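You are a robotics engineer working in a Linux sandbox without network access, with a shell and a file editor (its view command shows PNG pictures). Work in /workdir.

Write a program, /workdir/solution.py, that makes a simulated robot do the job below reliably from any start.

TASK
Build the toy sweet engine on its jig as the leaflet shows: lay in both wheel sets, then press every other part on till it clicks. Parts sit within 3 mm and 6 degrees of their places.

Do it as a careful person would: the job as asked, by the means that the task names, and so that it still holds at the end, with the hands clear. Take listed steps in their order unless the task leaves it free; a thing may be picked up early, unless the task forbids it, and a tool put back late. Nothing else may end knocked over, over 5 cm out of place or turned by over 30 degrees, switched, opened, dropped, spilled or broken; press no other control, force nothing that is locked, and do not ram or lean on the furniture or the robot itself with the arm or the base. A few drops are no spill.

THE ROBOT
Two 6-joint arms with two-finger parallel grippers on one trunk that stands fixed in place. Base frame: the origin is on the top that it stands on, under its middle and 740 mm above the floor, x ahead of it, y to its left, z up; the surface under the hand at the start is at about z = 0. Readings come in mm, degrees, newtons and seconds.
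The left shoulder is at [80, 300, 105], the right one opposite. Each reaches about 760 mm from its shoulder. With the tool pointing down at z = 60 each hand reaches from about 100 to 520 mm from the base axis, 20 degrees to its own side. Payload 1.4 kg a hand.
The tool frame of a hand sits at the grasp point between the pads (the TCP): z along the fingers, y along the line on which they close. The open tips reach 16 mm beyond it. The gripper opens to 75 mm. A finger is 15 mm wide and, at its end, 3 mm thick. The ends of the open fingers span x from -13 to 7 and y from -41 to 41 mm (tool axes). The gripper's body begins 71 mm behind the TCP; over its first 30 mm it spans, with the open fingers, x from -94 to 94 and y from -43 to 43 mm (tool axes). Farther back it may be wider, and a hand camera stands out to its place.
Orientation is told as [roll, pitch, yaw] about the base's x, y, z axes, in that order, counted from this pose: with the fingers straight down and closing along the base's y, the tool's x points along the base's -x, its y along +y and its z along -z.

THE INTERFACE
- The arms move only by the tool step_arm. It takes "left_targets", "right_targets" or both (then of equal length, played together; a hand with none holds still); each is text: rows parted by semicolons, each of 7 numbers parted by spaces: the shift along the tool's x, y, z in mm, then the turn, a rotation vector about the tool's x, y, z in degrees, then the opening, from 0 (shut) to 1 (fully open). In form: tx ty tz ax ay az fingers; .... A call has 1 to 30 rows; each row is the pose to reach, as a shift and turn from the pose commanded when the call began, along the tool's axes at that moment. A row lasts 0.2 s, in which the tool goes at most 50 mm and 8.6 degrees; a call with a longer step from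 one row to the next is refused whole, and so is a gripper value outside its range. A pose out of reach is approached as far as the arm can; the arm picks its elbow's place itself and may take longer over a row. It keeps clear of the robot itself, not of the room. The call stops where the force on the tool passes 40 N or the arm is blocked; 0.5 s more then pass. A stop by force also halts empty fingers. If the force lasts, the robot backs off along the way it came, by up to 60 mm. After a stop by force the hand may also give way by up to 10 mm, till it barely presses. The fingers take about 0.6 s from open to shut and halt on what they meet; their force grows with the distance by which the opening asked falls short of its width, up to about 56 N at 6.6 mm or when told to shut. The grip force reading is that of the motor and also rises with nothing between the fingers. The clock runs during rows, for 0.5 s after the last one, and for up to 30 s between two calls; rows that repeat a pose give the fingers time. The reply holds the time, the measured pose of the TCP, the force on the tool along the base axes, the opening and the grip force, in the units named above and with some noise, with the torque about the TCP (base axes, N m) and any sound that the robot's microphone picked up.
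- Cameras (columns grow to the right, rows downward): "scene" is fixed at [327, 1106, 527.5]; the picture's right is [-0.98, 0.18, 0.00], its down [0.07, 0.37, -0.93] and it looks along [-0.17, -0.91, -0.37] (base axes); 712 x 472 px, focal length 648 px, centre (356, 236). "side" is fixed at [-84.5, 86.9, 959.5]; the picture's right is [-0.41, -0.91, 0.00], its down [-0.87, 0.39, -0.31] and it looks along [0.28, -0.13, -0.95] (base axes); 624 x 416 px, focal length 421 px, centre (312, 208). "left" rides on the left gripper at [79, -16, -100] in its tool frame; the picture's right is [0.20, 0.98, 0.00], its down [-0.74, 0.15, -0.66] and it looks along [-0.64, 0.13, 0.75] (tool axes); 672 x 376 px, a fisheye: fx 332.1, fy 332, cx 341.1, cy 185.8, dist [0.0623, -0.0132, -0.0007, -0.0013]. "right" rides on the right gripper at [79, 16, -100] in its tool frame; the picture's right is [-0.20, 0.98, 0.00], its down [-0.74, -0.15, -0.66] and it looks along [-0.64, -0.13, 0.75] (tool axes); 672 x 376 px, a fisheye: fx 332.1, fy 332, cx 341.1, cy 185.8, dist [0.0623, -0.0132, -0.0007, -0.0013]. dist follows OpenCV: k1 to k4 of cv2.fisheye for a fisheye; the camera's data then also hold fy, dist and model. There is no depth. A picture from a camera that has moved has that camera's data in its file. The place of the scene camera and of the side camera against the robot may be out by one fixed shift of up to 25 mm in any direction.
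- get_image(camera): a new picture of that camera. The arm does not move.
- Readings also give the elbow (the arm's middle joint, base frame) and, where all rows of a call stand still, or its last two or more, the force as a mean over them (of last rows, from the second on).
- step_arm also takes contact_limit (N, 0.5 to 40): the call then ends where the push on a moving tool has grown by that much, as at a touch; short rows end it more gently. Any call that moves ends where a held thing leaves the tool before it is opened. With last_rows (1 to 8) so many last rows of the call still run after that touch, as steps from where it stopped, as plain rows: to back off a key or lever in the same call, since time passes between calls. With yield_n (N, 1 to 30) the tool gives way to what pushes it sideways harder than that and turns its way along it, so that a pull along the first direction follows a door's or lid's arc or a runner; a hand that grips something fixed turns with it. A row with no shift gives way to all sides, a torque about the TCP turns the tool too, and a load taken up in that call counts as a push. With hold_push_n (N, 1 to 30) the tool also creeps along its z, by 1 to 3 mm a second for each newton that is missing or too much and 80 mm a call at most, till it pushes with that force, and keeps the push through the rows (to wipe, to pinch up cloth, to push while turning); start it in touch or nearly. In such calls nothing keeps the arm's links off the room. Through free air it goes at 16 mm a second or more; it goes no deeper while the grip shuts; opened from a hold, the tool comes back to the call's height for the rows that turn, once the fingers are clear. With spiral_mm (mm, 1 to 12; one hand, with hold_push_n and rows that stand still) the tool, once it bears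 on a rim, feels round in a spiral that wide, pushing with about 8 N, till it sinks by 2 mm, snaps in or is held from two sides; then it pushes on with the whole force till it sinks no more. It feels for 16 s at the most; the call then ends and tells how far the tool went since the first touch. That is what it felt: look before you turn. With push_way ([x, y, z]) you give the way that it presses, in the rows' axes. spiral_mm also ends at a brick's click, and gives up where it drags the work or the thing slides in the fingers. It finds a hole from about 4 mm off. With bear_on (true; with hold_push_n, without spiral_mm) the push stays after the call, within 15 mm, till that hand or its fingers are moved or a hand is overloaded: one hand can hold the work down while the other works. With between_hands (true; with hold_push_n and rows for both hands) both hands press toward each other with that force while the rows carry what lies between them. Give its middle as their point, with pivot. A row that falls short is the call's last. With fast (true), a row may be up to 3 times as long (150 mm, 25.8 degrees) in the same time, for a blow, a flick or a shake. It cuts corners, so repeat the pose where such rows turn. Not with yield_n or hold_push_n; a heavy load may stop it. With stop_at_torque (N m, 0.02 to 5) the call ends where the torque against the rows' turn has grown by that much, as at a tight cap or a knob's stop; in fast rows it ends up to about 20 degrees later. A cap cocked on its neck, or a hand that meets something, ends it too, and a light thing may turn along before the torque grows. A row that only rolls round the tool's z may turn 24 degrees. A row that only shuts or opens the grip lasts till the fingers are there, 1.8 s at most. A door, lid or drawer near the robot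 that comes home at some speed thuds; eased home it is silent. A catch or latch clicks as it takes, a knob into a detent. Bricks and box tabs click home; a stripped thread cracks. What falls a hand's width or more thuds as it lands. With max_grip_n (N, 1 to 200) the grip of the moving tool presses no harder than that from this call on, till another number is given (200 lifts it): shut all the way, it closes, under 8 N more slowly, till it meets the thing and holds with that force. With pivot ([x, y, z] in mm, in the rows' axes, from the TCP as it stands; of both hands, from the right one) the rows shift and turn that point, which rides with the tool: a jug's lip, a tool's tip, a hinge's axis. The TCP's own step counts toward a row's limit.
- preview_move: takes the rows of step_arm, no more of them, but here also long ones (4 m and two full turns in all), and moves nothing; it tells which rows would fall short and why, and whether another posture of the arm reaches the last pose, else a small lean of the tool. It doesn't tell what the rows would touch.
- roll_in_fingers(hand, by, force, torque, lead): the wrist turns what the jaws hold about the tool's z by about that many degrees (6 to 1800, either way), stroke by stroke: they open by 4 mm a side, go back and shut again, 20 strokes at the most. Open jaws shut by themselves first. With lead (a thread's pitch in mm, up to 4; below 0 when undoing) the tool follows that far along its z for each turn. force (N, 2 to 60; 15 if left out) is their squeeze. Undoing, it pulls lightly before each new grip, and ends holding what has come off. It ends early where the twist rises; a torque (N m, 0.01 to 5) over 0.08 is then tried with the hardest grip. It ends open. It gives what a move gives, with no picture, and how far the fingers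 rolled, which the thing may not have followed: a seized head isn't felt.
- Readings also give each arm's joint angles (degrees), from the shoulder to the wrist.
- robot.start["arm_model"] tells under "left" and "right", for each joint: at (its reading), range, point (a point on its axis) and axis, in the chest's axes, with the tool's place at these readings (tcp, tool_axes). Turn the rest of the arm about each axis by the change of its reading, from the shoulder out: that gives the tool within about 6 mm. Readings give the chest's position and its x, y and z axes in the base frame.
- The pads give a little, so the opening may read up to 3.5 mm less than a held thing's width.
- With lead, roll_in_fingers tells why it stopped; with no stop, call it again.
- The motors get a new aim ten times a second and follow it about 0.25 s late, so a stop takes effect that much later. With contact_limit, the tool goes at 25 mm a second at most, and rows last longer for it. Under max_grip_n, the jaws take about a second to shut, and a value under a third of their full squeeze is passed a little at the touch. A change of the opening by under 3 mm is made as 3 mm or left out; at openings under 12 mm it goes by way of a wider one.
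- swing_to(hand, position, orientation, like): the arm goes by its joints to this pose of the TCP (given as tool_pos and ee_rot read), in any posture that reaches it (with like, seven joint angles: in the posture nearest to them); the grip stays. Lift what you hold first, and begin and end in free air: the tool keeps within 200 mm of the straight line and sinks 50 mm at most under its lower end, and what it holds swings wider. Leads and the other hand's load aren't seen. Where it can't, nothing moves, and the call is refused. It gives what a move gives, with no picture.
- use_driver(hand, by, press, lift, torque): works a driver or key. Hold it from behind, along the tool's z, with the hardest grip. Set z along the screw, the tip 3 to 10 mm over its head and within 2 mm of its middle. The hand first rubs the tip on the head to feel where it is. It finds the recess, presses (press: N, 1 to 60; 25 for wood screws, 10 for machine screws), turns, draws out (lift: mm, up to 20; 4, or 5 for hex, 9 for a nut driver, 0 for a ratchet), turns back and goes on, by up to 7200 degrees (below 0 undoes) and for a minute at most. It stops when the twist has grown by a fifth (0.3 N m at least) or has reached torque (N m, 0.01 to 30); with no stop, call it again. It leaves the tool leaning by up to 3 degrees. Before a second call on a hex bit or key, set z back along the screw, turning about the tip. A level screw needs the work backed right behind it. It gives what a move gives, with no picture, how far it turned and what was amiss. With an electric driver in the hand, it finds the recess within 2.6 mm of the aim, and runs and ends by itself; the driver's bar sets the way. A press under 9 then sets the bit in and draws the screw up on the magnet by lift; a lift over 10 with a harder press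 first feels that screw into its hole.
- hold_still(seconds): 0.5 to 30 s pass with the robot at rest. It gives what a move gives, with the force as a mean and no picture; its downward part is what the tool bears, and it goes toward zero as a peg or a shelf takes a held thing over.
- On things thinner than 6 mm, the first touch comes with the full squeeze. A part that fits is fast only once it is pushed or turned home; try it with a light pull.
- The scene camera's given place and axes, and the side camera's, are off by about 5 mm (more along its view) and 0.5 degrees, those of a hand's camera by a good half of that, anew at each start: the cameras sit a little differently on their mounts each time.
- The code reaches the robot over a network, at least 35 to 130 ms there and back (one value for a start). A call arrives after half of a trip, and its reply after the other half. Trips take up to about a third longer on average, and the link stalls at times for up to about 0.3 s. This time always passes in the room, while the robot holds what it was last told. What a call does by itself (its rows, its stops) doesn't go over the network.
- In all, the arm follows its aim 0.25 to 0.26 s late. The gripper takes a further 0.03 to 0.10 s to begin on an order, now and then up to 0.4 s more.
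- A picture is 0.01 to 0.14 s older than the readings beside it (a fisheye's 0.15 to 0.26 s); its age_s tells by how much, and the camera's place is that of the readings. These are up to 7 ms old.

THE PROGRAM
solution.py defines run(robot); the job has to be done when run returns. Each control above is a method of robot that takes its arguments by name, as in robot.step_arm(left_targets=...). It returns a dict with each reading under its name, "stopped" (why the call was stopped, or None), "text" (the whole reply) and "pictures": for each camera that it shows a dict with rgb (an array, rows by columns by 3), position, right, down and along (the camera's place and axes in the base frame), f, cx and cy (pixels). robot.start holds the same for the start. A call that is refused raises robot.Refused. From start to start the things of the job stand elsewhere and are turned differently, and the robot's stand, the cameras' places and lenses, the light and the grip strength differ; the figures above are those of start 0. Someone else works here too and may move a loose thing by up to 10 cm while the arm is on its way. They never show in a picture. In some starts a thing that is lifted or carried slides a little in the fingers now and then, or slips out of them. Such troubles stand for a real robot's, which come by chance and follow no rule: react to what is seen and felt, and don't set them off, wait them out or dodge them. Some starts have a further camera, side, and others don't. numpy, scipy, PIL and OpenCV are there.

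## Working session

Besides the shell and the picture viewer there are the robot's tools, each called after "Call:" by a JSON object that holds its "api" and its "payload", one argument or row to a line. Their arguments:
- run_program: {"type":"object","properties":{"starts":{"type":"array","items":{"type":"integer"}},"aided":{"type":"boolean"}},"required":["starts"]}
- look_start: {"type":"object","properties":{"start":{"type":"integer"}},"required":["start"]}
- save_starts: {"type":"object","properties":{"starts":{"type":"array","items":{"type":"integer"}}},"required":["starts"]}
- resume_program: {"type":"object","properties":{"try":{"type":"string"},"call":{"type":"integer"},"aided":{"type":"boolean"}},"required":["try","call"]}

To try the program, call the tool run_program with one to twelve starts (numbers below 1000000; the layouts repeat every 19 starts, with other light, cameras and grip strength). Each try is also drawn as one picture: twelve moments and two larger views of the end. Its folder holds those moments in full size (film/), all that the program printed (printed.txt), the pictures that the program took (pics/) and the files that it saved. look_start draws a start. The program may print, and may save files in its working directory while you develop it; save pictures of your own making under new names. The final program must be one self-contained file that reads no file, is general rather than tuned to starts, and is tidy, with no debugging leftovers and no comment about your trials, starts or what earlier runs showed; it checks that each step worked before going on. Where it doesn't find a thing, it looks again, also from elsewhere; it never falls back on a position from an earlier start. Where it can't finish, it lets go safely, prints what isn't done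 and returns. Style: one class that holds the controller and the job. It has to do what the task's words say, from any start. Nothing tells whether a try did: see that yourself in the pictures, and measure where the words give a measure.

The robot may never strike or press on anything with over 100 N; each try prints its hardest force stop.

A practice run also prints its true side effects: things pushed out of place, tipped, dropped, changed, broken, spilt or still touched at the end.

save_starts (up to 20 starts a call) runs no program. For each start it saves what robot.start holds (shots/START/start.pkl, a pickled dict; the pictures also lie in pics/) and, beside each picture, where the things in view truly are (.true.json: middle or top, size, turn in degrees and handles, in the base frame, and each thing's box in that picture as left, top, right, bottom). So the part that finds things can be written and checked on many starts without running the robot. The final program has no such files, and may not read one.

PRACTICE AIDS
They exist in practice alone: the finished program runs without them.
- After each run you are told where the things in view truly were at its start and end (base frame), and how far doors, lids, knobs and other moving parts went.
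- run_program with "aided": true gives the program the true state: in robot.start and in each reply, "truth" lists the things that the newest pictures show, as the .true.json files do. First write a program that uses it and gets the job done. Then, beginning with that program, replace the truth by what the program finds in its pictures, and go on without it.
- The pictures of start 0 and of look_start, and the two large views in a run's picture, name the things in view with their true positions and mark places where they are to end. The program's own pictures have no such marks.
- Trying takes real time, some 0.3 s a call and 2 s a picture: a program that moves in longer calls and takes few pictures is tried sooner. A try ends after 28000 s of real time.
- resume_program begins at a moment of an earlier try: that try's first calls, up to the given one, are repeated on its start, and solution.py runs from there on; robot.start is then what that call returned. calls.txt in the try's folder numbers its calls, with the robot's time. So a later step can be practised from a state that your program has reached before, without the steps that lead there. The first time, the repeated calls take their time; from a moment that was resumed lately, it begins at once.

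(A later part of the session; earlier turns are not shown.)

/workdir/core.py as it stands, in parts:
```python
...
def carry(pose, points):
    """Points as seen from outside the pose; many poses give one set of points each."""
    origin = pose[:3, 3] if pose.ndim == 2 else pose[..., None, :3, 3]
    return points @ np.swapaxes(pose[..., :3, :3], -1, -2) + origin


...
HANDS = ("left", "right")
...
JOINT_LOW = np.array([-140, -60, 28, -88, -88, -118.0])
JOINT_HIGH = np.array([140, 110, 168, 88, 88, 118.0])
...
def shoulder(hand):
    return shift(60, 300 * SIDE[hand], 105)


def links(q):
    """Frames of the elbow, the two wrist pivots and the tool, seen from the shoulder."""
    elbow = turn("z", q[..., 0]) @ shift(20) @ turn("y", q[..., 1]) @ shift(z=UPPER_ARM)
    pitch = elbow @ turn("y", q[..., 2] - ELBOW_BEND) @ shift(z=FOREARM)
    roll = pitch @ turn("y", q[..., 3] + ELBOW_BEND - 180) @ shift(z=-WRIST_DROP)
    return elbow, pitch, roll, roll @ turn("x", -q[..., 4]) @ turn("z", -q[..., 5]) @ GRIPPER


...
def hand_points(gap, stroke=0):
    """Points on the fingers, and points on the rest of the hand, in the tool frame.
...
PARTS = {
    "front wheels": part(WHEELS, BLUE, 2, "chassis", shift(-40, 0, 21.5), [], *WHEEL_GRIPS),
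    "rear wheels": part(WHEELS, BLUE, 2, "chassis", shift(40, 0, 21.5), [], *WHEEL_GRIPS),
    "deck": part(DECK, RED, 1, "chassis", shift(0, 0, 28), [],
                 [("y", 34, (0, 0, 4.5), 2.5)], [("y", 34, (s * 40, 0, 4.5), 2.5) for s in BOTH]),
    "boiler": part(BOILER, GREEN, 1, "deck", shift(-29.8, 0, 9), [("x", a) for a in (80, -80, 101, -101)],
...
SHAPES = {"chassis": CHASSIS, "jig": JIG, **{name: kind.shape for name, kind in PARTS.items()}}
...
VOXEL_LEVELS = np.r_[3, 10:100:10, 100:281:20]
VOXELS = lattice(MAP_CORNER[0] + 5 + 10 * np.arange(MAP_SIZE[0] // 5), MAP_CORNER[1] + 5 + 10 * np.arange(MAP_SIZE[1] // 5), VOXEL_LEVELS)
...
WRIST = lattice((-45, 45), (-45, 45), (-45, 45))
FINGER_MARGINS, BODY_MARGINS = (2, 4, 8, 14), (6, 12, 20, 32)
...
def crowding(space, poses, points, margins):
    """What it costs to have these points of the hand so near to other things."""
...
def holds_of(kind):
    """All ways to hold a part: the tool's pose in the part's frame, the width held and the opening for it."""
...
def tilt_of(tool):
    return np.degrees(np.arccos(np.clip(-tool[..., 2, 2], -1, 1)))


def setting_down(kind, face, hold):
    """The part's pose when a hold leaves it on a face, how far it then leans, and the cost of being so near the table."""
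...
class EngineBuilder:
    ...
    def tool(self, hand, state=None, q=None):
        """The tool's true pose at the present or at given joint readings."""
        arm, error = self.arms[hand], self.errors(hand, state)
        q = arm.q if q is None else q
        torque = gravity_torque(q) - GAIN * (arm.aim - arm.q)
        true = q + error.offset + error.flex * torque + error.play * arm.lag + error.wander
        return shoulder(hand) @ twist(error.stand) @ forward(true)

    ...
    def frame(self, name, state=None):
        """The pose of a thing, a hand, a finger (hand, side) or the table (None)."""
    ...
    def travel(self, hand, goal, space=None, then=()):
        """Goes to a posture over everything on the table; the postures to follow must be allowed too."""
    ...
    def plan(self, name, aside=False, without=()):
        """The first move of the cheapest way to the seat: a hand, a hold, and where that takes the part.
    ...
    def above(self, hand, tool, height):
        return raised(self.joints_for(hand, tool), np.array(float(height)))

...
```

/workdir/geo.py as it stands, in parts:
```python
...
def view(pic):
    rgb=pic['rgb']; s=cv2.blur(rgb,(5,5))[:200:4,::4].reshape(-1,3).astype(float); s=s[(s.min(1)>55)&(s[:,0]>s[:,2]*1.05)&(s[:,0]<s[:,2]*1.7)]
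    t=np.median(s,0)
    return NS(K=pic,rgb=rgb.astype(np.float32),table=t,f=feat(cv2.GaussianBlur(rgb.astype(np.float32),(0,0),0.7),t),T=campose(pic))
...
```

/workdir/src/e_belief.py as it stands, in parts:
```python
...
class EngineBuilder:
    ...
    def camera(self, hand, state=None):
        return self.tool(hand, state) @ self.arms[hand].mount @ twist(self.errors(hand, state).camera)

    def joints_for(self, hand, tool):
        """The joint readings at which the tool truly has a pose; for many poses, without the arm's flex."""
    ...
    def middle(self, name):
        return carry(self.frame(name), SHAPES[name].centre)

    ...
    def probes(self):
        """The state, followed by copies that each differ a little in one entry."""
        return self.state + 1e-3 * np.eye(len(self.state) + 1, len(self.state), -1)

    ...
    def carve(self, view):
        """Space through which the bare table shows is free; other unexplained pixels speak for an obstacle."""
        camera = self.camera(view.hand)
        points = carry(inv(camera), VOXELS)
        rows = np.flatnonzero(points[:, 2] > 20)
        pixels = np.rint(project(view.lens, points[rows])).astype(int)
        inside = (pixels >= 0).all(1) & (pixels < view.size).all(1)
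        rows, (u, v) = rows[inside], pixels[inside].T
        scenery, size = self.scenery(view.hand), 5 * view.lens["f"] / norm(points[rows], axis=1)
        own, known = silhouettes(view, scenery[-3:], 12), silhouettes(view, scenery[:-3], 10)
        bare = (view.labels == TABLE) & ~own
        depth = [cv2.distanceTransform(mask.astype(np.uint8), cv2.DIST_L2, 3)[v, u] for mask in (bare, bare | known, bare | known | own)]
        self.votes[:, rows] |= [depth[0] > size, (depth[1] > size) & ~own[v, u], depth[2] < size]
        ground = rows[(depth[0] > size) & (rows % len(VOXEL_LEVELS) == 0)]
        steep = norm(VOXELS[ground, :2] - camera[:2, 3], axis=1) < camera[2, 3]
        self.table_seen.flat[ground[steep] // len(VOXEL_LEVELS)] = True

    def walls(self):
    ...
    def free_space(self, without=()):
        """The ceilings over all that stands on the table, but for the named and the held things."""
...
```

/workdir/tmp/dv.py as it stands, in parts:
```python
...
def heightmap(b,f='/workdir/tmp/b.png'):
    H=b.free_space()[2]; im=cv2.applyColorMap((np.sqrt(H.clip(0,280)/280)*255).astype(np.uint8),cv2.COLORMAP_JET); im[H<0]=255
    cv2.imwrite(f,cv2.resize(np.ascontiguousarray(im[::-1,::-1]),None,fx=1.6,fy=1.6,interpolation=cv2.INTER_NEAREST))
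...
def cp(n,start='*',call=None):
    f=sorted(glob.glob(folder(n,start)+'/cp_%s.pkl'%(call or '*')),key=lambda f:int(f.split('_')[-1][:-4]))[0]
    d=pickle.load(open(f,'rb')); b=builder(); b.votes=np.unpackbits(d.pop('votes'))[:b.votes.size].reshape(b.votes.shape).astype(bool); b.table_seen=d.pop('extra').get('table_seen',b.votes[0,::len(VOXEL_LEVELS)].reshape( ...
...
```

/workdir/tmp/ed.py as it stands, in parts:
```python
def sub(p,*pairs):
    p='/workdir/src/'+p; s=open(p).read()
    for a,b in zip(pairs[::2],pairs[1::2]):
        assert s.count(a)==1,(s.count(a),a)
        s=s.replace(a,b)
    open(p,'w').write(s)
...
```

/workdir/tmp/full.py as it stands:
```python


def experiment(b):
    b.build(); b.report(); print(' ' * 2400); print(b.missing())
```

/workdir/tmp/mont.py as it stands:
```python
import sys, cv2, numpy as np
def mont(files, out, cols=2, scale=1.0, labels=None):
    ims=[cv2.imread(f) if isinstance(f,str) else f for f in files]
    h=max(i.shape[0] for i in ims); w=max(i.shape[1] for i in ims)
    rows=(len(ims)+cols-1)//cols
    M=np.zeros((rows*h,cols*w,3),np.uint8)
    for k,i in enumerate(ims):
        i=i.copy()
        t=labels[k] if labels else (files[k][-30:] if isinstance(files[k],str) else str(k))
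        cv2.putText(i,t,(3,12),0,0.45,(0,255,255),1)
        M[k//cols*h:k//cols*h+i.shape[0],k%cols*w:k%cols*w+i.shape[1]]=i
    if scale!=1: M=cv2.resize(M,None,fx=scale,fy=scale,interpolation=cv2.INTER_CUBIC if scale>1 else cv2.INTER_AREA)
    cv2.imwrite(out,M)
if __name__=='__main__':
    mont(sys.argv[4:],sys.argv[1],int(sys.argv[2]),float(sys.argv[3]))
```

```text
truly, at the end (base frame, mm): wheel set middle [138.0, 147.0, 14.0], turned -119.0 degrees; wheel set middle [266.0, 196.0, 14.0], turned -72.0 degrees; engine deck middle [353.0, 52.0, 8.0], turned 85.0 degrees; sweet-filled boiler middle [110.0, -7.0, 15.0], turned -52.0 degrees; engine cab middle [241.0, -324.0, 16.0], turned 164.0 degrees; cab roof middle [244.0, -229.0, 7.0], turned 102.0 degrees; coal bunker middle [51.0, -128.0, 11.0], turned -11.0 degrees; engine chimney middle [130.0, -165.0, 9.0], turned 2.0 degrees; steam dome middle [369.0, 189.0, 8.0], turned 144.0 degrees; filling nozzle middle [313.0, 433.0, 20.0], turned -90.0 degrees; straw magazine middle [273.0, 278.0, 32.0], turned 0.0 degrees; spill pan middle [283.0, 353.0, 9.0], turned 0.0 degrees; nozzle drying block middle [313.0, 433.0, 12.0], turned 0.0 degrees; filling nozzle middle [405.0, 433.0, 20.0], turned -90.0 degrees; hopper lid middle [418.0, 318.0, 15.0], turned -90.0 degrees; leaflet middle [543.0, -95.0, 133.0], turned -84.0 degrees
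                                                                                                                                                                                                                                                                                                                                                                                                                                                                                                                                                                                                                                                                                                                                                                                                                                                                                                                                                                                                                                                                                                                                                                                                                                                                                                                                                                                                                                                                                                                                                                                                                                                                                                                                                                                                                                                                                                                                                                          
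['front wheels', 'rear wheels', 'deck', 'boiler', 'cab', 'bunker', 'roof', 'chimney', 'dome']
calls 165 pictures 29 real 294s cpu 45s
NOTES ['#52 front wheels: the way there is barred', '#57 front wheels: the way there is barred', '#97 front wheels: the way there is barred', '#102 front wheels: the way there is barred', '#107 front wheels: the way there is barred', '#112 front wheels: the way there is barred', '#121 front wheels: the way there is barred', '#154 front wheels: the way there is barred', '#159 front wheels: the way there is barred', '#164 front wheels: the way there is barred'] []

start 15: the program ran to its end; ended at 1101 s after 839 calls; force stops 0; side effects: none; picture: runs/018_start15/film.png
truly, at the start (base frame, mm): wheel set middle [363.0, 189.0, 14.0], turned -106.0 degrees; wheel set middle [258.0, 286.0, 14.0], turned -101.0 degrees; engine deck middle [108.0, 118.0, 8.0], turned 171.0 degrees; sweet-filled boiler middle [303.0, -115.0, 15.0], turned -174.0 degrees; engine cab middle [358.0, -38.0, 16.0], turned -143.0 degrees; cab roof middle [202.0, -19.0, 7.0], turned -75.0 degrees; coal bunker middle [363.0, 41.0, 11.0], turned -97.0 degrees; engine chimney middle [155.0, -145.0, 9.0], turned -42.0 degrees; steam dome middle [292.0, -38.0, 8.0], turned -127.0 degrees; straw magazine middle [284.0, 416.0, 32.0], turned 2.0 degrees; hopper lid middle [428.0, 460.0, 15.0], turned -88.0 degrees; engine chassis middle [247.0, 152.0, 24.0], turned -88.0 degrees; spill pan middle [292.0, 491.0, 9.0], turned 2.0 degrees; leaflet middle [558.0, 53.0, 133.0], turned -82.0 degrees; filling nozzle middle [412.0, 575.0, 20.0], turned -88.0 degrees; filling nozzle middle [366.0, 573.0, 20.0], turned -88.0 degrees
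truly, at the end (base frame, mm): wheel set middle [245.0, 185.0, 21.0], turned -88.0 degrees; wheel set middle [248.0, 106.0, 21.0], turned 92.0 degrees; engine deck middle [247.0, 145.0, 36.0], turned -87.0 degrees; sweet-filled boiler middle [246.0, 176.0, 60.0], turned -88.0 degrees; engine cab middle [248.0, 120.0, 63.0], turned 92.0 degrees; cab roof middle [248.0, 120.0, 90.0], turned -88.0 degrees; coal bunker middle [250.0, 89.0, 51.0], turned -88.0 degrees; engine chimney middle [245.0, 197.0, 90.0], turned 173.0 degrees; steam dome middle [246.0, 165.0, 86.0], turned -94.0 degrees; straw magazine middle [284.0, 416.0, 32.0], turned 2.0 degrees; spill pan middle [292.0, 491.0, 9.0], turned 2.0 degrees; filling nozzle middle [228.0, 570.0, 20.0], turned -88.0 degrees; filling nozzle middle [274.0, 571.0, 20.0], turned -88.0 degrees; engine chassis middle [247.0, 152.0, 24.0], turned -88.0 degrees; hopper lid middle [428.0, 460.0, 15.0], turned -88.0 degrees; nozzle drying block middle [320.0, 572.0, 12.0], turned 2.0 degrees
                                                                                                                                                                                                                                                                                                                                                                                                                                                                                                                                                                                                                                                                                                                                                                                                                                                                                                                                                                                                                                                                                                                                                                                                                                                                                                                                                                                                    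                                                                                                                                                                                                                                                                                                                                                                                                                                                                                                                                                                                                                                                                                                                                                                                                                                                                                                                                   
[]
calls 839 pictures 217 real 1212s cpu 135s
NOTES ['#342 cab: it does not go home', '#416 cab: it does not go home', '#468 cab: it lies otherwise than planned', '#622 roof: it lies otherwise than planned', '#682 chimney: the way there is barred'] []

start 16: the program ran to its end; ended at 907 s after 639 calls; force stops 0; side effects: none; picture: runs/018_start16/film.png
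truly, at the start (base frame, mm): wheel set middle [191.0, 198.0, 14.0], turned -115.0 degrees; wheel set middle [331.0, 191.0, 14.0], turned -92.0 degrees; engine deck middle [388.0, 48.0, 8.0], turned -86.0 degrees; sweet-filled boiler middle [107.0, -48.0, 15.0], turned -16.0 degrees; engine cab middle [216.0, -150.0, 16.0], turned -72.0 degrees; cab roof middle [120.0, -180.0, 7.0], turned 49.0 degrees; coal bunker middle [372.0, -137.0, 11.0], turned -55.0 degrees; engine chimney middle [320.0, -74.0, 9.0], turned -46.0 degrees; steam dome middle [270.0, 183.0, 8.0], turned -96.0 degrees; hopper lid middle [404.0, 357.0, 15.0], turned -88.0 degrees; straw magazine middle [261.0, 311.0, 32.0], turned 2.0 degrees; spill pan middle [267.0, 386.0, 9.0], turned 2.0 degrees; filling nozzle middle [386.0, 471.0, 20.0], turned -88.0 degrees; filling nozzle middle [340.0, 469.0, 20.0], turned -88.0 degrees; filling nozzle middle [294.0, 467.0, 20.0], turned -88.0 degrees; nozzle drying block middle [294.0, 467.0, 12.0], turned 2.0 degrees
truly, at the end (base frame, mm): wheel set middle [226.0, 78.0, 21.0], turned -87.0 degrees; wheel set middle [230.0, -2.0, 21.0], turned -88.0 degrees; engine deck middle [227.0, 39.0, 36.0], turned -88.0 degrees; sweet-filled boiler middle [58.0, -118.0, 15.0], turned -13.0 degrees; engine cab middle [375.0, -296.0, 16.0], turned -179.0 degrees; cab roof middle [120.0, -180.0, 7.0], turned 49.0 degrees; coal bunker middle [372.0, -137.0, 11.0], turned -55.0 degrees; engine chimney middle [295.0, -226.0, 9.0], turned -52.0 degrees; steam dome middle [270.0, 183.0, 8.0], turned -96.0 degrees; straw magazine middle [261.0, 311.0, 32.0], turned 2.0 degrees; spill pan middle [267.0, 386.0, 9.0], turned 2.0 degrees; hopper lid middle [404.0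, 357.0, 15.0], turned -88.0 degrees; engine chassis middle [227.0, 46.0, 24.0], turned -88.0 degrees
                                                                                                                                                                                                                                                                                                                                                                                                                                                                                                                                                                                                                                                                                                                                                                                                                                                                                                                                                                                                                                                                                                                                                                                                                                                                                                                                                                                                                                                                                                                                                                                                                                                                                                                                                                                                                                                                                                                                                                                                              
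['boiler', 'cab', 'bunker', 'roof', 'chimney', 'dome']
calls 639 pictures 164 real 981s cpu 156s
NOTES ['#51 front wheels: the way there is barred', '#54 front wheels: the way there is barred', '#95 rear wheels: the way there is barred', '#98 rear wheels: the way there is barred', '#290 find boiler', '#305 boiler: the way there is barred', '#311 boiler: the way there is barred', '#314 boiler: the way there is barred', '#317 boiler: the way there is barred', '#318 room boiler', '#358 room boiler', '#398 room boiler', '#439 room boiler', '#478 room boiler'] []

start 17: the program ran to its end; ended at 237 s after 170 calls; force stops 0; side effects: none; picture: runs/018_start17/film.png
truly, at the start (base frame, mm): wheel set middle [138.0, 144.0, 14.0], turned -106.0 degrees; wheel set middle [198.0, 249.0, 14.0], turned -100.0 degrees; engine deck middle [318.0, 22.0, 8.0], turned -89.0 degrees; sweet-filled boiler middle [216.0, -295.0, 15.0], turned 68.0 degrees; engine cab middle [377.0, 78.0, 16.0], turned 97.0 degrees; cab roof middle [277.0, -127.0, 7.0], turned 13.0 degrees; coal bunker middle [356.0, -146.0, 11.0], turned -38.0 degrees; engine chimney middle [304.0, -213.0, 9.0], turned 140.0 degrees; steam dome middle [309.0, 180.0, 8.0], turned 6.0 degrees; hopper lid middle [387.0, 365.0, 15.0], turned -84.0 degrees; straw magazine middle [247.0, 310.0, 32.0], turned 6.0 degrees; spill pan middle [250.0, 386.0, 9.0], turned 6.0 degrees; filling nozzle middle [363.0, 478.0, 20.0], turned -84.0 degrees; filling nozzle middle [317.0, 473.0, 20.0], turned -84.0 degrees; filling nozzle middle [271.0, 469.0, 20.0], turned -84.0 degrees; nozzle drying block middle [271.0, 469.0, 12.0], turned 6.0 degrees
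truly, at the end (base frame, mm): wheel set middle [225.0, 76.0, 21.0], turned -84.0 degrees; wheel set middle [198.0, 249.0, 14.0], turned -100.0 degrees; engine deck middle [318.0, 22.0, 8.0], turned -89.0 degrees; sweet-filled boiler middle [216.0, -295.0, 15.0], turned 68.0 degrees; engine cab middle [377.0, 78.0, 16.0], turned 97.0 degrees; cab roof middle [277.0, -127.0, 7.0], turned 13.0 degrees; coal bunker middle [356.0, -146.0, 11.0], turned -38.0 degrees; engine chimney middle [304.0, -213.0, 9.0], turned 140.0 degrees; steam dome middle [149.0, 191.0, 7.0], turned -15.0 degrees; straw magazine middle [247.0, 310.0, 32.0], turned 6.0 degrees; filling nozzle middle [226.0, 464.0, 20.0], turned -84.0 degrees; filling nozzle middle [271.0, 469.0, 20.0], turned -84.0 degrees; filling nozzle middle [180.0, 460.0, 20.0], turned -84.0 degrees; spill pan middle [250.0, 386.0, 9.0], turned 6.0 degrees; filling nozzle middle [317.0, 473.0, 20.0], turned -84.0 degrees; nozzle drying block middle [271.0, 469.0, 12.0], turned 6.0 degrees
                                                                                                                                                                                                                                                                                                                                                                                                                                                                                                                                                                                                                                                                                                                                                                                                                                                                                                                                                                                                                                                                                                                                                                                                                                                                                                                                                                                                  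                                                                                                                                                                                                                                                                                                                                                                                                                                                                                                                                                    
['rear wheels', 'deck', 'boiler', 'cab', 'bunker', 'roof', 'chimney', 'dome']
calls 170 pictures 31 real 348s cpu 58s
NOTES ['#50 front wheels: the way there is barred', '#94 rear wheels: the way there is barred', '#97 rear wheels: the way there is barred', '#100 rear wheels: the way there is barred', '#101 room rear wheels', '#103 dome: the way there is barred', '#104 room rear wheels', '#106 dome: the way there is barred', '#107 room rear wheels', '#109 dome: the way there is barred', '#110 room rear wheels', '#112 dome: the way there is barred', '#113 room rear wheels', '#115 dome: the way there is barred'] []

start 18: the program ran to its end; ended at 223 s after 169 calls; force stops 0; side effects: none; picture: runs/018_start18/film.png
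truly, at the start (base frame, mm): wheel set middle [121.0, 161.0, 14.0], turned -74.0 degrees; wheel set middle [275.0, 197.0, 14.0], turned -86.0 degrees; engine deck middle [380.0, -36.0, 8.0], turned 120.0 degrees; sweet-filled boiler middle [116.0, 55.0, 15.0], turned 9.0 degrees; engine cab middle [181.0, -127.0, 16.0], turned -24.0 degrees; cab roof middle [328.0, -194.0, 7.0], turned 12.0 degrees; coal bunker middle [396.0, 133.0, 11.0], turned 171.0 degrees; engine chimney middle [311.0, 88.0, 9.0], turned 149.0 degrees; steam dome middle [271.0, -232.0, 8.0], turned -159.0 degrees; hopper lid middle [422.0, 369.0, 15.0], turned -86.0 degrees; straw magazine middle [280.0, 319.0, 32.0], turned 4.0 degrees; spill pan middle [285.0, 395.0, 9.0], turned 4.0 degrees; filling nozzle middle [401.0, 483.0, 20.0], turned -86.0 degrees; filling nozzle middle [355.0, 480.0, 20.0], turned -86.0 degrees; filling nozzle middle [309.0, 477.0, 20.0], turned -86.0 degrees; nozzle drying block middle [309.0, 477.0, 12.0], turned 4.0 degrees
truly, at the end (base frame, mm): wheel set middle [250.0, 86.0, 21.0], turned -87.0 degrees; wheel set middle [274.0, 203.0, 14.0], turned -81.0 degrees; engine deck middle [380.0, -36.0, 8.0], turned 120.0 degrees; sweet-filled boiler middle [116.0, 55.0, 15.0], turned 9.0 degrees; engine cab middle [181.0, -127.0, 16.0], turned -24.0 degrees; cab roof middle [328.0, -194.0, 7.0], turned 12.0 degrees; coal bunker middle [396.0, 133.0, 11.0], turned 171.0 degrees; engine chimney middle [311.0, 88.0, 9.0], turned 149.0 degrees; steam dome middle [271.0, -232.0, 8.0], turned -159.0 degrees; straw magazine middle [280.0, 319.0, 32.0], turned 4.0 degrees; filling nozzle middle [217.0, 470.0, 20.0], turned -86.0 degrees; spill pan middle [285.0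, 395.0, 9.0], turned 4.0 degrees; filling nozzle middle [309.0, 477.0, 20.0], turned -86.0 degrees; nozzle drying block middle [309.0, 477.0, 12.0], turned 4.0 degrees; filling nozzle middle [355.0, 480.0, 20.0], turned -86.0 degrees; hopper lid middle [422.0, 369.0, 15.0], turned -86.0 degrees
                                                                                                                                                                                                                                                                                                                                                                                                                                                                                                                                                                                                                                                                                                                                                                                                                                                                                                                                                                                                                                                                                                                                                                                                                                                                                                                                                                                                                                                                                                                                                                                                                                                                                                                                                                                                                                                                                
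['rear wheels', 'deck', 'boiler', 'cab', 'bunker', 'roof', 'chimney', 'dome']
calls 169 pictures 35 real 299s cpu 47s
NOTES ['#95 rear wheels: the way there is barred', '#105 rear wheels: it is not where it was', '#107 find rear wheels', '#141 rear wheels: the way there is barred', '#144 rear wheels: the way there is barred', '#147 rear wheels: the way there is barred', '#150 rear wheels: the way there is barred', '#153 rear wheels: the way there is barred', '#156 rear wheels: the way there is barred', '#159 rear wheels: the way there is barred', '#162 rear wheels: the way there is barred', '#165 rear wheels: the way there is barred', '#168 rear wheels: the way there is barred'] []
```

```bash
cd /workdir && for s in 2 7 14 18; do echo "--- $s"; grep -v "^  look\|settle\|TRUE\| on None\| on jig\|fric\|offset" runs/018_start$s/printed.txt | grep -B4 "MISHAP.*barred" | cut -c1-170 | sed 's/hand would fall short//; s/array//' | head -16; done; cat runs/018_start*/printed.txt | grep -o "row [0-9]*: [a-z' A-Z0-9]*;" | sed 's/row [0-9]*//' | sort | uniq -c
```

```text
--- 2
== checkpoint advance front wheels call 48 real 141s
  PLAN front wheels face 0 0.2s ('left', 'w', 49, 'tilt 5', 'pick tilt 5', 'to face', None, ([224.,  69.,  22.]), 'cost 1.1')
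   MISHAP #50 front wheels: the way there is barred
--
   #268 in hand [ 0.42 -0.01  0.11  0.04  0.31  0.03] gap 35.3 30.4
   #279 put True face 0 [ 125.77 -128.86   26.07]
== checkpoint advance cab call 279 real 472s
  PLAN cab face 0 0.3s ('left', 'w', 32, 'tilt 0', 'pick tilt 0', 'to face', None, ([227.,   3.,  37.]), 'cost 0.5')
   MISHAP #284 cab: the way there is barred
--
   #326 cab pressed 35 off [-2.14  1.17 -0.4   0.03  0.09 -0.41] F [-0.2, 5.2, 23.5] gap 31.3 aim-q [-0.24  4.6   4.12 -5.78 -0.06 -0.08]
   #329 cab SEATED off [-0. -0.  0.  0.  0. -0.]
== checkpoint advance bunker call 330 real 546s
  PLAN bunker face 1 1.3s ('left', 'w', 32, 'tilt 55', 'pick tilt 35', 'to face', 0, ([331.,   3.,   2.]), 'cost 13.3')
   MISHAP #335 bunker: the way there is barred
--
--- 7
   #112 front wheels pressed 2 off [-0.54  0.24  0.23  0.64  1.29 -0.59] F [-0.4, -1.4, 4.2] gap 48.2 aim-q [-0.05  1.88  0.88 -1.47  0.02 -0.  ]
   #116 front wheels SEATED off [ 0.  0.  0.  0. -0. -0.]
== checkpoint advance rear wheels call 117 real 213s
  PLAN rear wheels face 0 0.2s ('left', 'w', 49, 'tilt 15', 'pick tilt 15', 'to face', None, ([264.,  66.,  22.]), 'cost 3.0')
   MISHAP #123 rear wheels: the way there is barred
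rear wheels: the way there is barred
== checkpoint advance rear wheels call 124 real 218s
  PLAN rear wheels face 0 0.2s ('left', 'w', 49, 'tilt 0', 'pick tilt 0', 'to face', None, ([264.,  66.,  22.]), 'cost 3.3')
   MISHAP #126 rear wheels: the way there is barred
rear wheels: the way there is barred
== checkpoint advance rear wheels call 127 real 220s
  PLAN rear wheels face 0 0.8s ('left', 'w', 28, 'tilt 15', 'pick tilt 15', 'to face', 0, ([420., 200.,  14.]), 'cost 5.3')
   MISHAP #129 rear wheels: the way there is barred
rear wheels: the way there is barred
== checkpoint advance rear wheels call 130 real 224s
  PLAN rear wheels face 0 0.9s ('left', 'w', 28, 'tilt 0', 'pick tilt 0', 'to face', 0, ([420., 200.,  14.]), 'cost 5.4')
--- 14
  PLAN front wheels face 0 0.3s ('right', 'w', 49, 'tilt 15', 'pick tilt 15', 'to face', None, ([222.,  50.,  22.]), 'cost 2.0')
   #49 preview: right : row 13, 14, 15, 16, 17, 18 (row 13: the arm would meet the robot's body; short by 7.0 mm and 0.0 degrees; no clear posture re
   #50 preview: right : row 13, 14, 15, 16, 17, 18 (row 13: the arm would meet the robot's body; short by 7.0 mm and 0.0 degrees; no clear posture re
  PLAN front wheels face 0 0.2s ('left', 'w', 49, 'tilt 10', 'pick tilt 10', 'to face', None, ([222.,  50.,  22.]), 'cost 2.3')
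   MISHAP #52 front wheels: the way there is barred
--
  PLAN front wheels face 0 0.6s ('right', 'w', 49, 'tilt 30', 'pick tilt 30', 'to face', None, ([222.,  50.,  22.]), 'cost 4.0')
   #54 preview: right : row 14, 16, 17, 18 (row 14: the arm would meet the robot's body; short by 22.0 mm and 0.0 degrees; no clear posture reaches t
   #55 preview: right : row 14, 15, 16, 17, 18 (row 14: the arm would meet the robot's body; short by 22.0 mm and 0.0 degrees; no clear posture reach
  PLAN front wheels face 0 0.7s ('left', 'w', 28, 'tilt 0', 'pick tilt 0', 'to face', 0, ([130., 150.,  14.]), 'cost 5.4')
   MISHAP #57 front wheels: the way there is barred
--
   #79 in hand [ 0.04  0.15  0.02  1.13 -2.28 -2.04] gap 26.8 27.8
   #90 put True face 0 [129.91 149.54  14.02]
== checkpoint advance front wheels call 90 real 209s
  PLAN front wheels face 0 0.2s ('left', 'w', 49, 'tilt 0', 'pick tilt 0', 'to face', None, ([221.,  50.,  22.]), 'cost 0.3')
--- 18
   #84 front wheels pressed 2 off [-0.72  0.2  -0.04  0.81  1.27 -0.32] F [-0.7, -0.1, 3.8] gap 48.1 aim-q [-0.05  1.77  0.62 -0.98 -0.04 -0.07]
   #88 front wheels SEATED off [-0.  0.  0.  0. -0.  0.]
== checkpoint advance rear wheels call 89 real 186s
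  PLAN rear wheels face 0 0.2s ('left', 'w', 49, 'tilt 5', 'pick tilt 5', 'to face', None, ([263.,   9.,  22.]), 'cost 2.0')
   MISHAP #95 rear wheels: the way there is barred
--
rear wheels: it is not where it was
== checkpoint advance rear wheels call 107 real 204s
   FIND rear wheels
  PLAN rear wheels face 0 0.7s ('left', 'w', 28, 'tilt 0', 'pick tilt 0', 'to face', 0, ([150., 160.,  14.]), 'cost 5.6')
   MISHAP #141 rear wheels: the way there is barred
rear wheels: the way there is barred
== checkpoint advance rear wheels call 142 real 277s
  PLAN rear wheels face 0 0.7s ('left', 'w', 28, 'tilt 15', 'pick tilt 15', 'to face', 0, ([ 280., -120.,   14.]), 'cost 6.4')
   MISHAP #144 rear wheels: the way there is barred
rear wheels: the way there is barred
     13 : the arm would meet the other arm;
     64 : the arm would meet the robot's body;
```

```bash
cd /workdir && cat > tmp/t.py <<'E'
from dv import *
import core
for st,call,name in ((2,48,'front wheels'),(7,124,'rear wheels'),(18,142,'rear wheels'),(2,330,'bunker')):
    b=cp(18,st,call); m=b.plan(name); h=m.hand; arm=b.arms[h]; arm.opening=m.hold.gap/75
    planned=b.frame(name)@m.hold.pose
    depth = carry(b.frame(name), SHAPES[name].corners)[:, 2].max() - carry(planned, hand_points(m.hold.gap)[0])[:, 2].min()
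    goal=b.above(h,planned,depth+20); print(st,name,arm.q.round(),goal.round(),b.tool(h)[:3,3],b.tool(h,q=goal)[:3,3],depth)
    b.allowed=lambda *a:print('  allowed?') or False
    oc=core.crowding
    def cr(*a):
        r=oc(*a); 
        if len(a[2])>10: print('   ',''.join({1000:'X',3:'3',1:'1',.3:'.',0:'_'}[x] for x in r), 'zmin %.1f'%carry(a[1],a[2])[...,2].min())
        elif r.max()>0: print('  w ',''.join({1000:'X',3:'3',1:'1',.3:'.',0:'_'}[x] for x in r))
        return r
    core.crowding=cr; b.travel(h,goal); core.crowding=oc
    if st==7: heightmap(b)
E
python3 tmp/t.py | awk '/^[0-9]/{c=0} c++<7'
```

```text
2 front wheels [ 20. -25.  85.  85.  -0.  -0.] [-62. -15. 133.  65.   0.  31.] [228.22 365.81 289.51] [153.58 189.25  64.32] 20.496729252835365
    XXXXXXXXXXXXXXXXXX31...1111..... zmin 49.2
    XXXXXXXXXXXXXXXXXX31...1111..... zmin 49.2
    XXXXXXXXXXXXXXXXXX31....111..... zmin 49.2
    XXXXXXXXXXXXXXXXXX31....111..... zmin 49.2
    XXXXXXXXXXXXXXXXX311............... zmin 49.2
    XXXXXXXXXXXXXXXXX311............... zmin 49.2
7 rear wheels [ 20. -25.  85.  85.  -0.  -0.] [-13.  28.  84.  70.  -1.  54.] [245.02 367.65 301.59] [426.99 257.41  63.78] 20.041249937537224
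    113XXXXXXXXXXXXXXXXXXXXX33 zmin 49.0
    113XXXXXXXXXXXXXXXXXXXXXX3 zmin 49.0
    113XXXXXXXXXXXXXXXXXXXXX33 zmin 49.0
    113XXXXXXXXXXXXXXXXXXXXXX3 zmin 49.0
    113XXXXXXXXXXXXXXXXXXXX3333 zmin 49.0
    113XXXXXXXXXXXXXXXXXXXXXXX3 zmin 49.0
18 rear wheels [ 20. -25.  85.  85.  -0.   0.] [-13.  24.  94.  82.   5. -22.] [248.27 374.87 311.94] [309.2  208.99  64.76] 21.252790858146543
    13XXXXXXXXXXXXXXXXXX1.._... zmin 51.4
  w  _____________________.1..__
    13XXXXXXXXXXXXXXXXXX1.._... zmin 51.4
  w  _____________________.1..__
    13XXXXXXXXXXXXXXXXXX1.._... zmin 51.4
  w  _____________________.1..__
2 bunker [ 20. -25.  85.  85.   0.  -0.] [-38.  10. 113.  28. -21. -38.] [229.26 364.38 288.53] [388.28  97.05  57.72] 17.364496425432367
    XXXXXXXXXXXXXXXXX31._________...11 zmin 45.4
    XXXXXXXXXXXXXXXXXXX1._______.......1 zmin 44.7
  w  ________________________..._________
    XXXXXXXXXXXXXXXXXX1.____________.1 zmin 45.4
    XXXXXXXXXXXXXXXXXXX1.._________....1 zmin 45.4
  w  ________________________..._________
```

View /workdir/tmp/b.png

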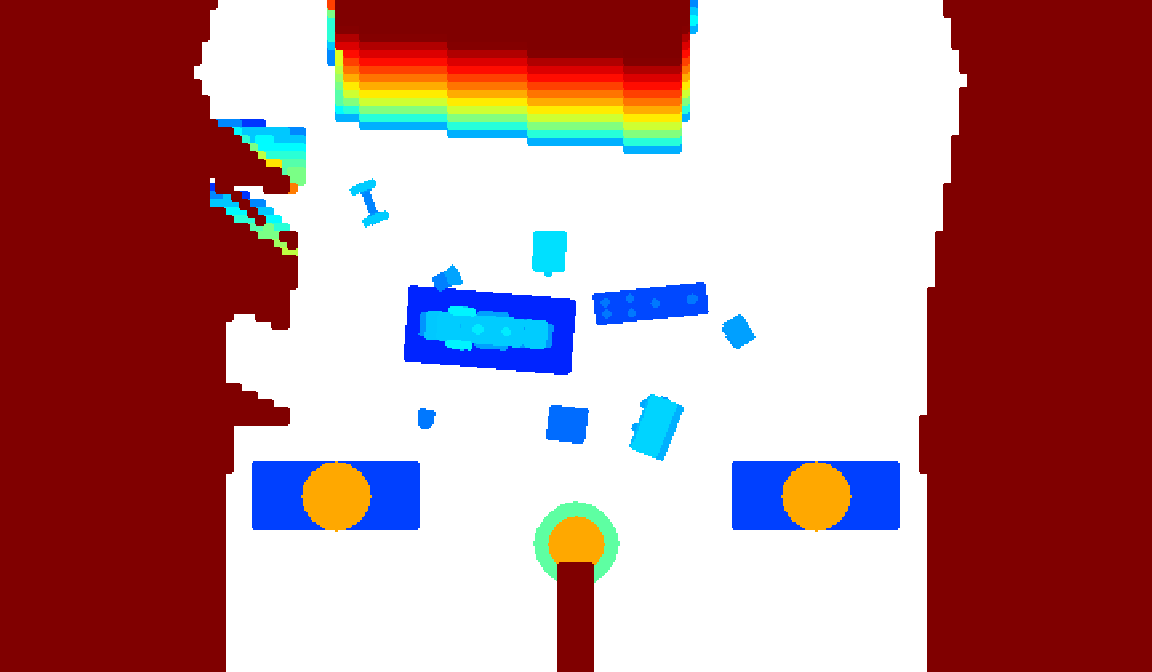

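```bash
cd /workdir && cat > tmp/p.py <<'E'
from ed import *
sub('e_belief.py',"""        camera = self.camera(view.hand)
        points = carry(inv(camera), VOXELS)
""","""        cameras = self.camera(view.hand, self.probes())
        points, leans = carry(inv(cameras[0]), VOXELS), (cameras[1:, 2, :3] - cameras[0, 2, :3]) / 1e-3
""","""        steep = norm(VOXELS[ground, :2] - camera[:2, 3], axis=1) < camera[2, 3]
        self.table_seen.flat[ground[steep] // len(VOXEL_LEVELS)] = True
""","""        blur = np.sqrt(np.trace(leans.T @ self.covariance @ leans)) * norm(points[ground], axis=1) ** 2 / cameras[0, 2, 3]
        self.table_seen.flat[ground[blur < 12] // len(VOXEL_LEVELS)] = True
""")
E
cd tmp && python3 p.py && cd .. && ./mk.sh tmp/full.py && OMP_NUM_THREADS=1 python3 tmp/sv.py 17 "[12,7]" v | sed 's/ [0-9.]*s .*walls/ /' | tr '\n' ';'; echo;  OMP_NUM_THREADS=1 python3 tmp/sv.py 18 "[2,18,11,16]" v | sed 's/ [0-9.]*s .*walls/ /' | tr '\n' ';'
cat > tmp/why.py <<'E'
from dv import *
def why(b,name):
    kind,thing=PARTS[name],b.things[name]; space=b.free_space([name]); start=b.frame(name); print(name,thing.face,b.middle(name).round())
    for hand in HANDS:
        line={}
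        for hold in holds_of(kind):
            rest=setting_down(kind,kind.faces[thing.face],hold)
            if not rest or rest.lean: continue
            T=(start@hold.pose)[None]; q=b.joints_for(hand,T); f,body=hand_points(hold.gap,hold.gap-hold.width)
            k=np.minimum(q-JOINT_LOW,JOINT_HIGH-q)[0]
            c='%d'%(k.argmin()+1) if k.min()<4 else 'F' if crowding(space,T,f,FINGER_MARGINS)[0]>99 else 'B' if crowding(space,T,body,BODY_MARGINS)[0]>99 else 'W' if crowding(space,shoulder(hand)@links(q)[1],WRIST,BODY_MARGINS)[0]>99 else 'o'
            line.setdefault((hold.width,hold.rank,round(np.degrees(np.arctan2(T[0,1,1],T[0,0,1])))),[]).append((tilt_of(T[0])*np.sign(-T[0,2,0]),c))
        for k,v in line.items(): print('  ',hand[0],k,round(min(v)[0]),''.join(c for _,c in sorted(v)))
if __name__=='__main__':
    for st,call,name in ((1,553,'cab'),(13,152,'deck'),(11,144,'rear wheels')):
        b=cp(18,st,call); why(b,name); heightmap(b,'/workdir/tmp/h%d.png'%st)
    b=cp(17,7); why(b,'chimney'); heightmap(b,'/workdir/tmp/h7.png')
    mont([cv2.resize(cv2.imread('/workdir/tmp/h%d.png'%s),None,fx=.6,fy=.6) for s in (1,13,11,7)],'/workdir/tmp/a.png',2,1)
E
python3 tmp/why.py
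```

```text
1 l az -1  -435.0 435.0;3 r az 1  -435.0 435.0;9 l az -60  -435.0 435.0;12 l az -35  -435.0 435.0;15 l az -10  -435.0 435.0;18 l az 15  -435.0 435.0;23 r az 60  -435.0 435.0;26 r az 35  -445.0 435.0;29 r az 10  -445.0 435.0;32 r az -15  -515.0 435.0;35 r az -40  -565.0 435.0;38 r az -61  -565.0 435.0;46 r az 60  -565.0 435.0;49 r az 52  -565.0 435.0;53 r az 75  -565.0 615.0;12 missing set() shift [9.87 0.61] worst 2.0 walls -565.0 645.0 off [[0.1, 0.2, -0.2, -1.6, -0.8, 0.4], [0.1, 0.0, -0.1, -4.5, -0.8, -3.0]];1 l az -1  -435.0 435.0;3 r az 1  -435.0 435.0;9 l az -60  -435.0 435.0;12 l az -36  -435.0 435.0;15 l az -10  -435.0 435.0;18 l az 15  -435.0 435.0;21 l az 40  -435.0 615.0;24 l az 65  -435.0 625.0;27 l az 90  -435.0 705.0;30 l az 115  -435.0 705.0;36 r az 61  -435.0 705.0;39 r az 35  -435.0 705.0;42 r az 10  -435.0 705.0;45 r az -15  -485.0 705.0;48 r az -30  -485.0 705.0;53 r az 64  -485.0 705.0;56 r az 58  -485.0 705.0;60 r az 71  -485.0 705.0;67 l az -36  -485.0 705.0;71 l az -50  -485.0 705.0;75 l az -21  -485.0 705.0;7 missing set() shift [6.23 0.76] worst 1.5 walls -485.0 705.0 off [[0.2, 0.1, 0.2, -1.9, 1.4, 1.7], [-0.2, 0.6, -0.0, -1.2, -0.2, 2.0]];;
1 l az -1  -435.0 435.0;3 r az 1  -435.0 435.0;9 l az -60  -435.0 435.0;12 l az -34  -435.0 435.0;15 l az -10  -435.0 435.0;18 l az 14  -435.0 435.0;23 r az 60  -435.0 435.0;26 r az 35  -435.0 435.0;29 r az 10  -435.0 435.0;32 r az -15  -435.0 435.0;37 r az 63  -435.0 535.0;40 r az 47  -435.0 535.0;44 r az 79  -435.0 665.0;2 missing set() shift [-2.44  2.36] worst 3.5 walls -565.0 635.0 off [[-0.0, -0.1, 0.1, 2.1, -2.4, -0.6], [0.4, 0.2, -0.2, -2.0, -2.2, -1.5]];1 l az -1  -435.0 435.0;3 r az 0  -435.0 435.0;9 l az -60  -435.0 435.0;12 l az -35  -435.0 435.0;15 l az -10  -435.0 435.0;18 l az 15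  -435.0 495.0;23 r az 60  -435.0 495.0;26 r az 35  -435.0 495.0;29 r az 10  -435.0 495.0;32 r az -15  -435.0 495.0;37 r az 61  -435.0 495.0;40 r az 47  -525.0 495.0;44 r az 68  -525.0 705.0;18 missing set() shift [8.81 2.06] worst 6.4 walls -535.0 535.0 off [[-0.4, 0.1, -0.3, -5.2, 0.5, 2.1], [-0.8, -0.1, -0.0, 1.9, 1.2, -0.6]];1 l az -1  -435.0 435.0;3 r az 12  -435.0 435.0;9 l az -60  -435.0 435.0;12 l az -35  -435.0 435.0;15 l az -10  -435.0 435.0;18 l az 15  -435.0 435.0;23 r az 60  -535.0 535.0;26 r az 35  -535.0 535.0;29 r az 10  -535.0 535.0;32 r az -15  -565.0 535.0;37 r az 53  -565.0 535.0;41 r az 38  -565.0 535.0;45 r az 71  -565.0 705.0;11 missing set() shift [0.35 1.74] worst 3.1 walls -585.0 645.0 off [[0.1, -0.4, -0.1, 1.6, -2.0, -0.8], [0.3, 0.3, 0.4, -3.4, -1.3, 1.0]];1 l az -1  -435.0 435.0;3 r az 1  -435.0 435.0;9 l az -60  -435.0 435.0;12 l az -35  -435.0 435.0;15 l az -10  -435.0 435.0;18 l az 15  -435.0 435.0;24 r az 60  -505.0 435.0;27 r az 34  -505.0 435.0;30 r az 9  -505.0 435.0;33 r az -15  -555.0 435.0;38 r az 63  -555.0 545.0;41 r az 48  -555.0 545.0;45 r az 79  -555.0 675.0;16 missing set() shift [10.14 -3.22] worst 2.9 walls -565.0 605.0 off [[0.0, -0.1, -0.4, -4.3, 1.1, -2.1], [-0.7, 0.2, 0.2, -1.9, -0.3, -0.1]];;cab 1 [86. 13. 16.]
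   l (36, 1, -110) -40 FFFFFFFFFF66666666
   l (36, 1, 70) -40 BBBBBBBBBBBBFFFFFF
   l (52, 2, -20) -45 4444FFFFFFFFFFFFFFFF
   l (52, 2, 160) -45 66666666666666666666
   r (36, 1, -110) -40 FFFFFFFFFFFFFFBBBB
   r (36, 1, 70) -40 BBBBBBBBBBBBFF6666
   r (52, 2, -20) -45 66666666666666666666
   r (52, 2, 160) -45 44444FFFFFFFFFFFFFFF
deck 0 [330.  69.   7.]
   l (34, 0, 100) -5 FFF
   l (34, 0, -80) -5 666
   l (34, 1, 100) -5 FFF
   l (34, 1, -80) -5 FF6
   l (34, 2, 100) -5 FFF
   l (34, 2, -80) -5 666
   r (34, 0, 100) -5 4FF
   r (34, 0, -80) -5 666
   r (34, 1, 100) -5 FFF
   r (34, 1, -80) -5 666
   r (34, 2, 100) -5 333
   r (34, 2, -80) -5 666
rear wheels 0 [391. 168.  14.]
   l (49, 0, 110) -40 4444FFBFBFFFBBBFFB
   l (49, 0, -70) -40 666666666666666666
   l (28, 1, -160) -40 FFFFF6666666666666
   l (28, 1, 20) -40 44BBBBBBBBBBBBFFFF
   r (49, 0, 110) -40 444444333333333FFB
   r (49, 0, -70) -40 666666666666666664
   r (28, 1, -160) -40 44444333333333333B
   r (28, 1, 20) -40 666333333334444444
chimney 1 [332. 162.   9.]
   l (21, 0, -154) -38 66666666666666666
   l (21, 0, 26) -37 444FFFFFFFFFFFFFF
   l (14, 1, -154) -38 66666666666666666
   l (14, 1, 26) -37 44FFFFFFFFFFFFFFF
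   l (27, 2, -64) -21 FF6666666
   l (27, 2, 116) -22 FFFFFFFFF
   r (21, 0, -154) -38 4444433333333FFFF
   r (21, 0, 26) -37 FFFFFF64334444444
   r (14, 1, -154) -38 4444433333333FFFF
   r (14, 1, 26) -37 FFFFF663334444444
   r (27, 2, -64) -21 666666666
   r (27, 2, 116) -22 444333333
```

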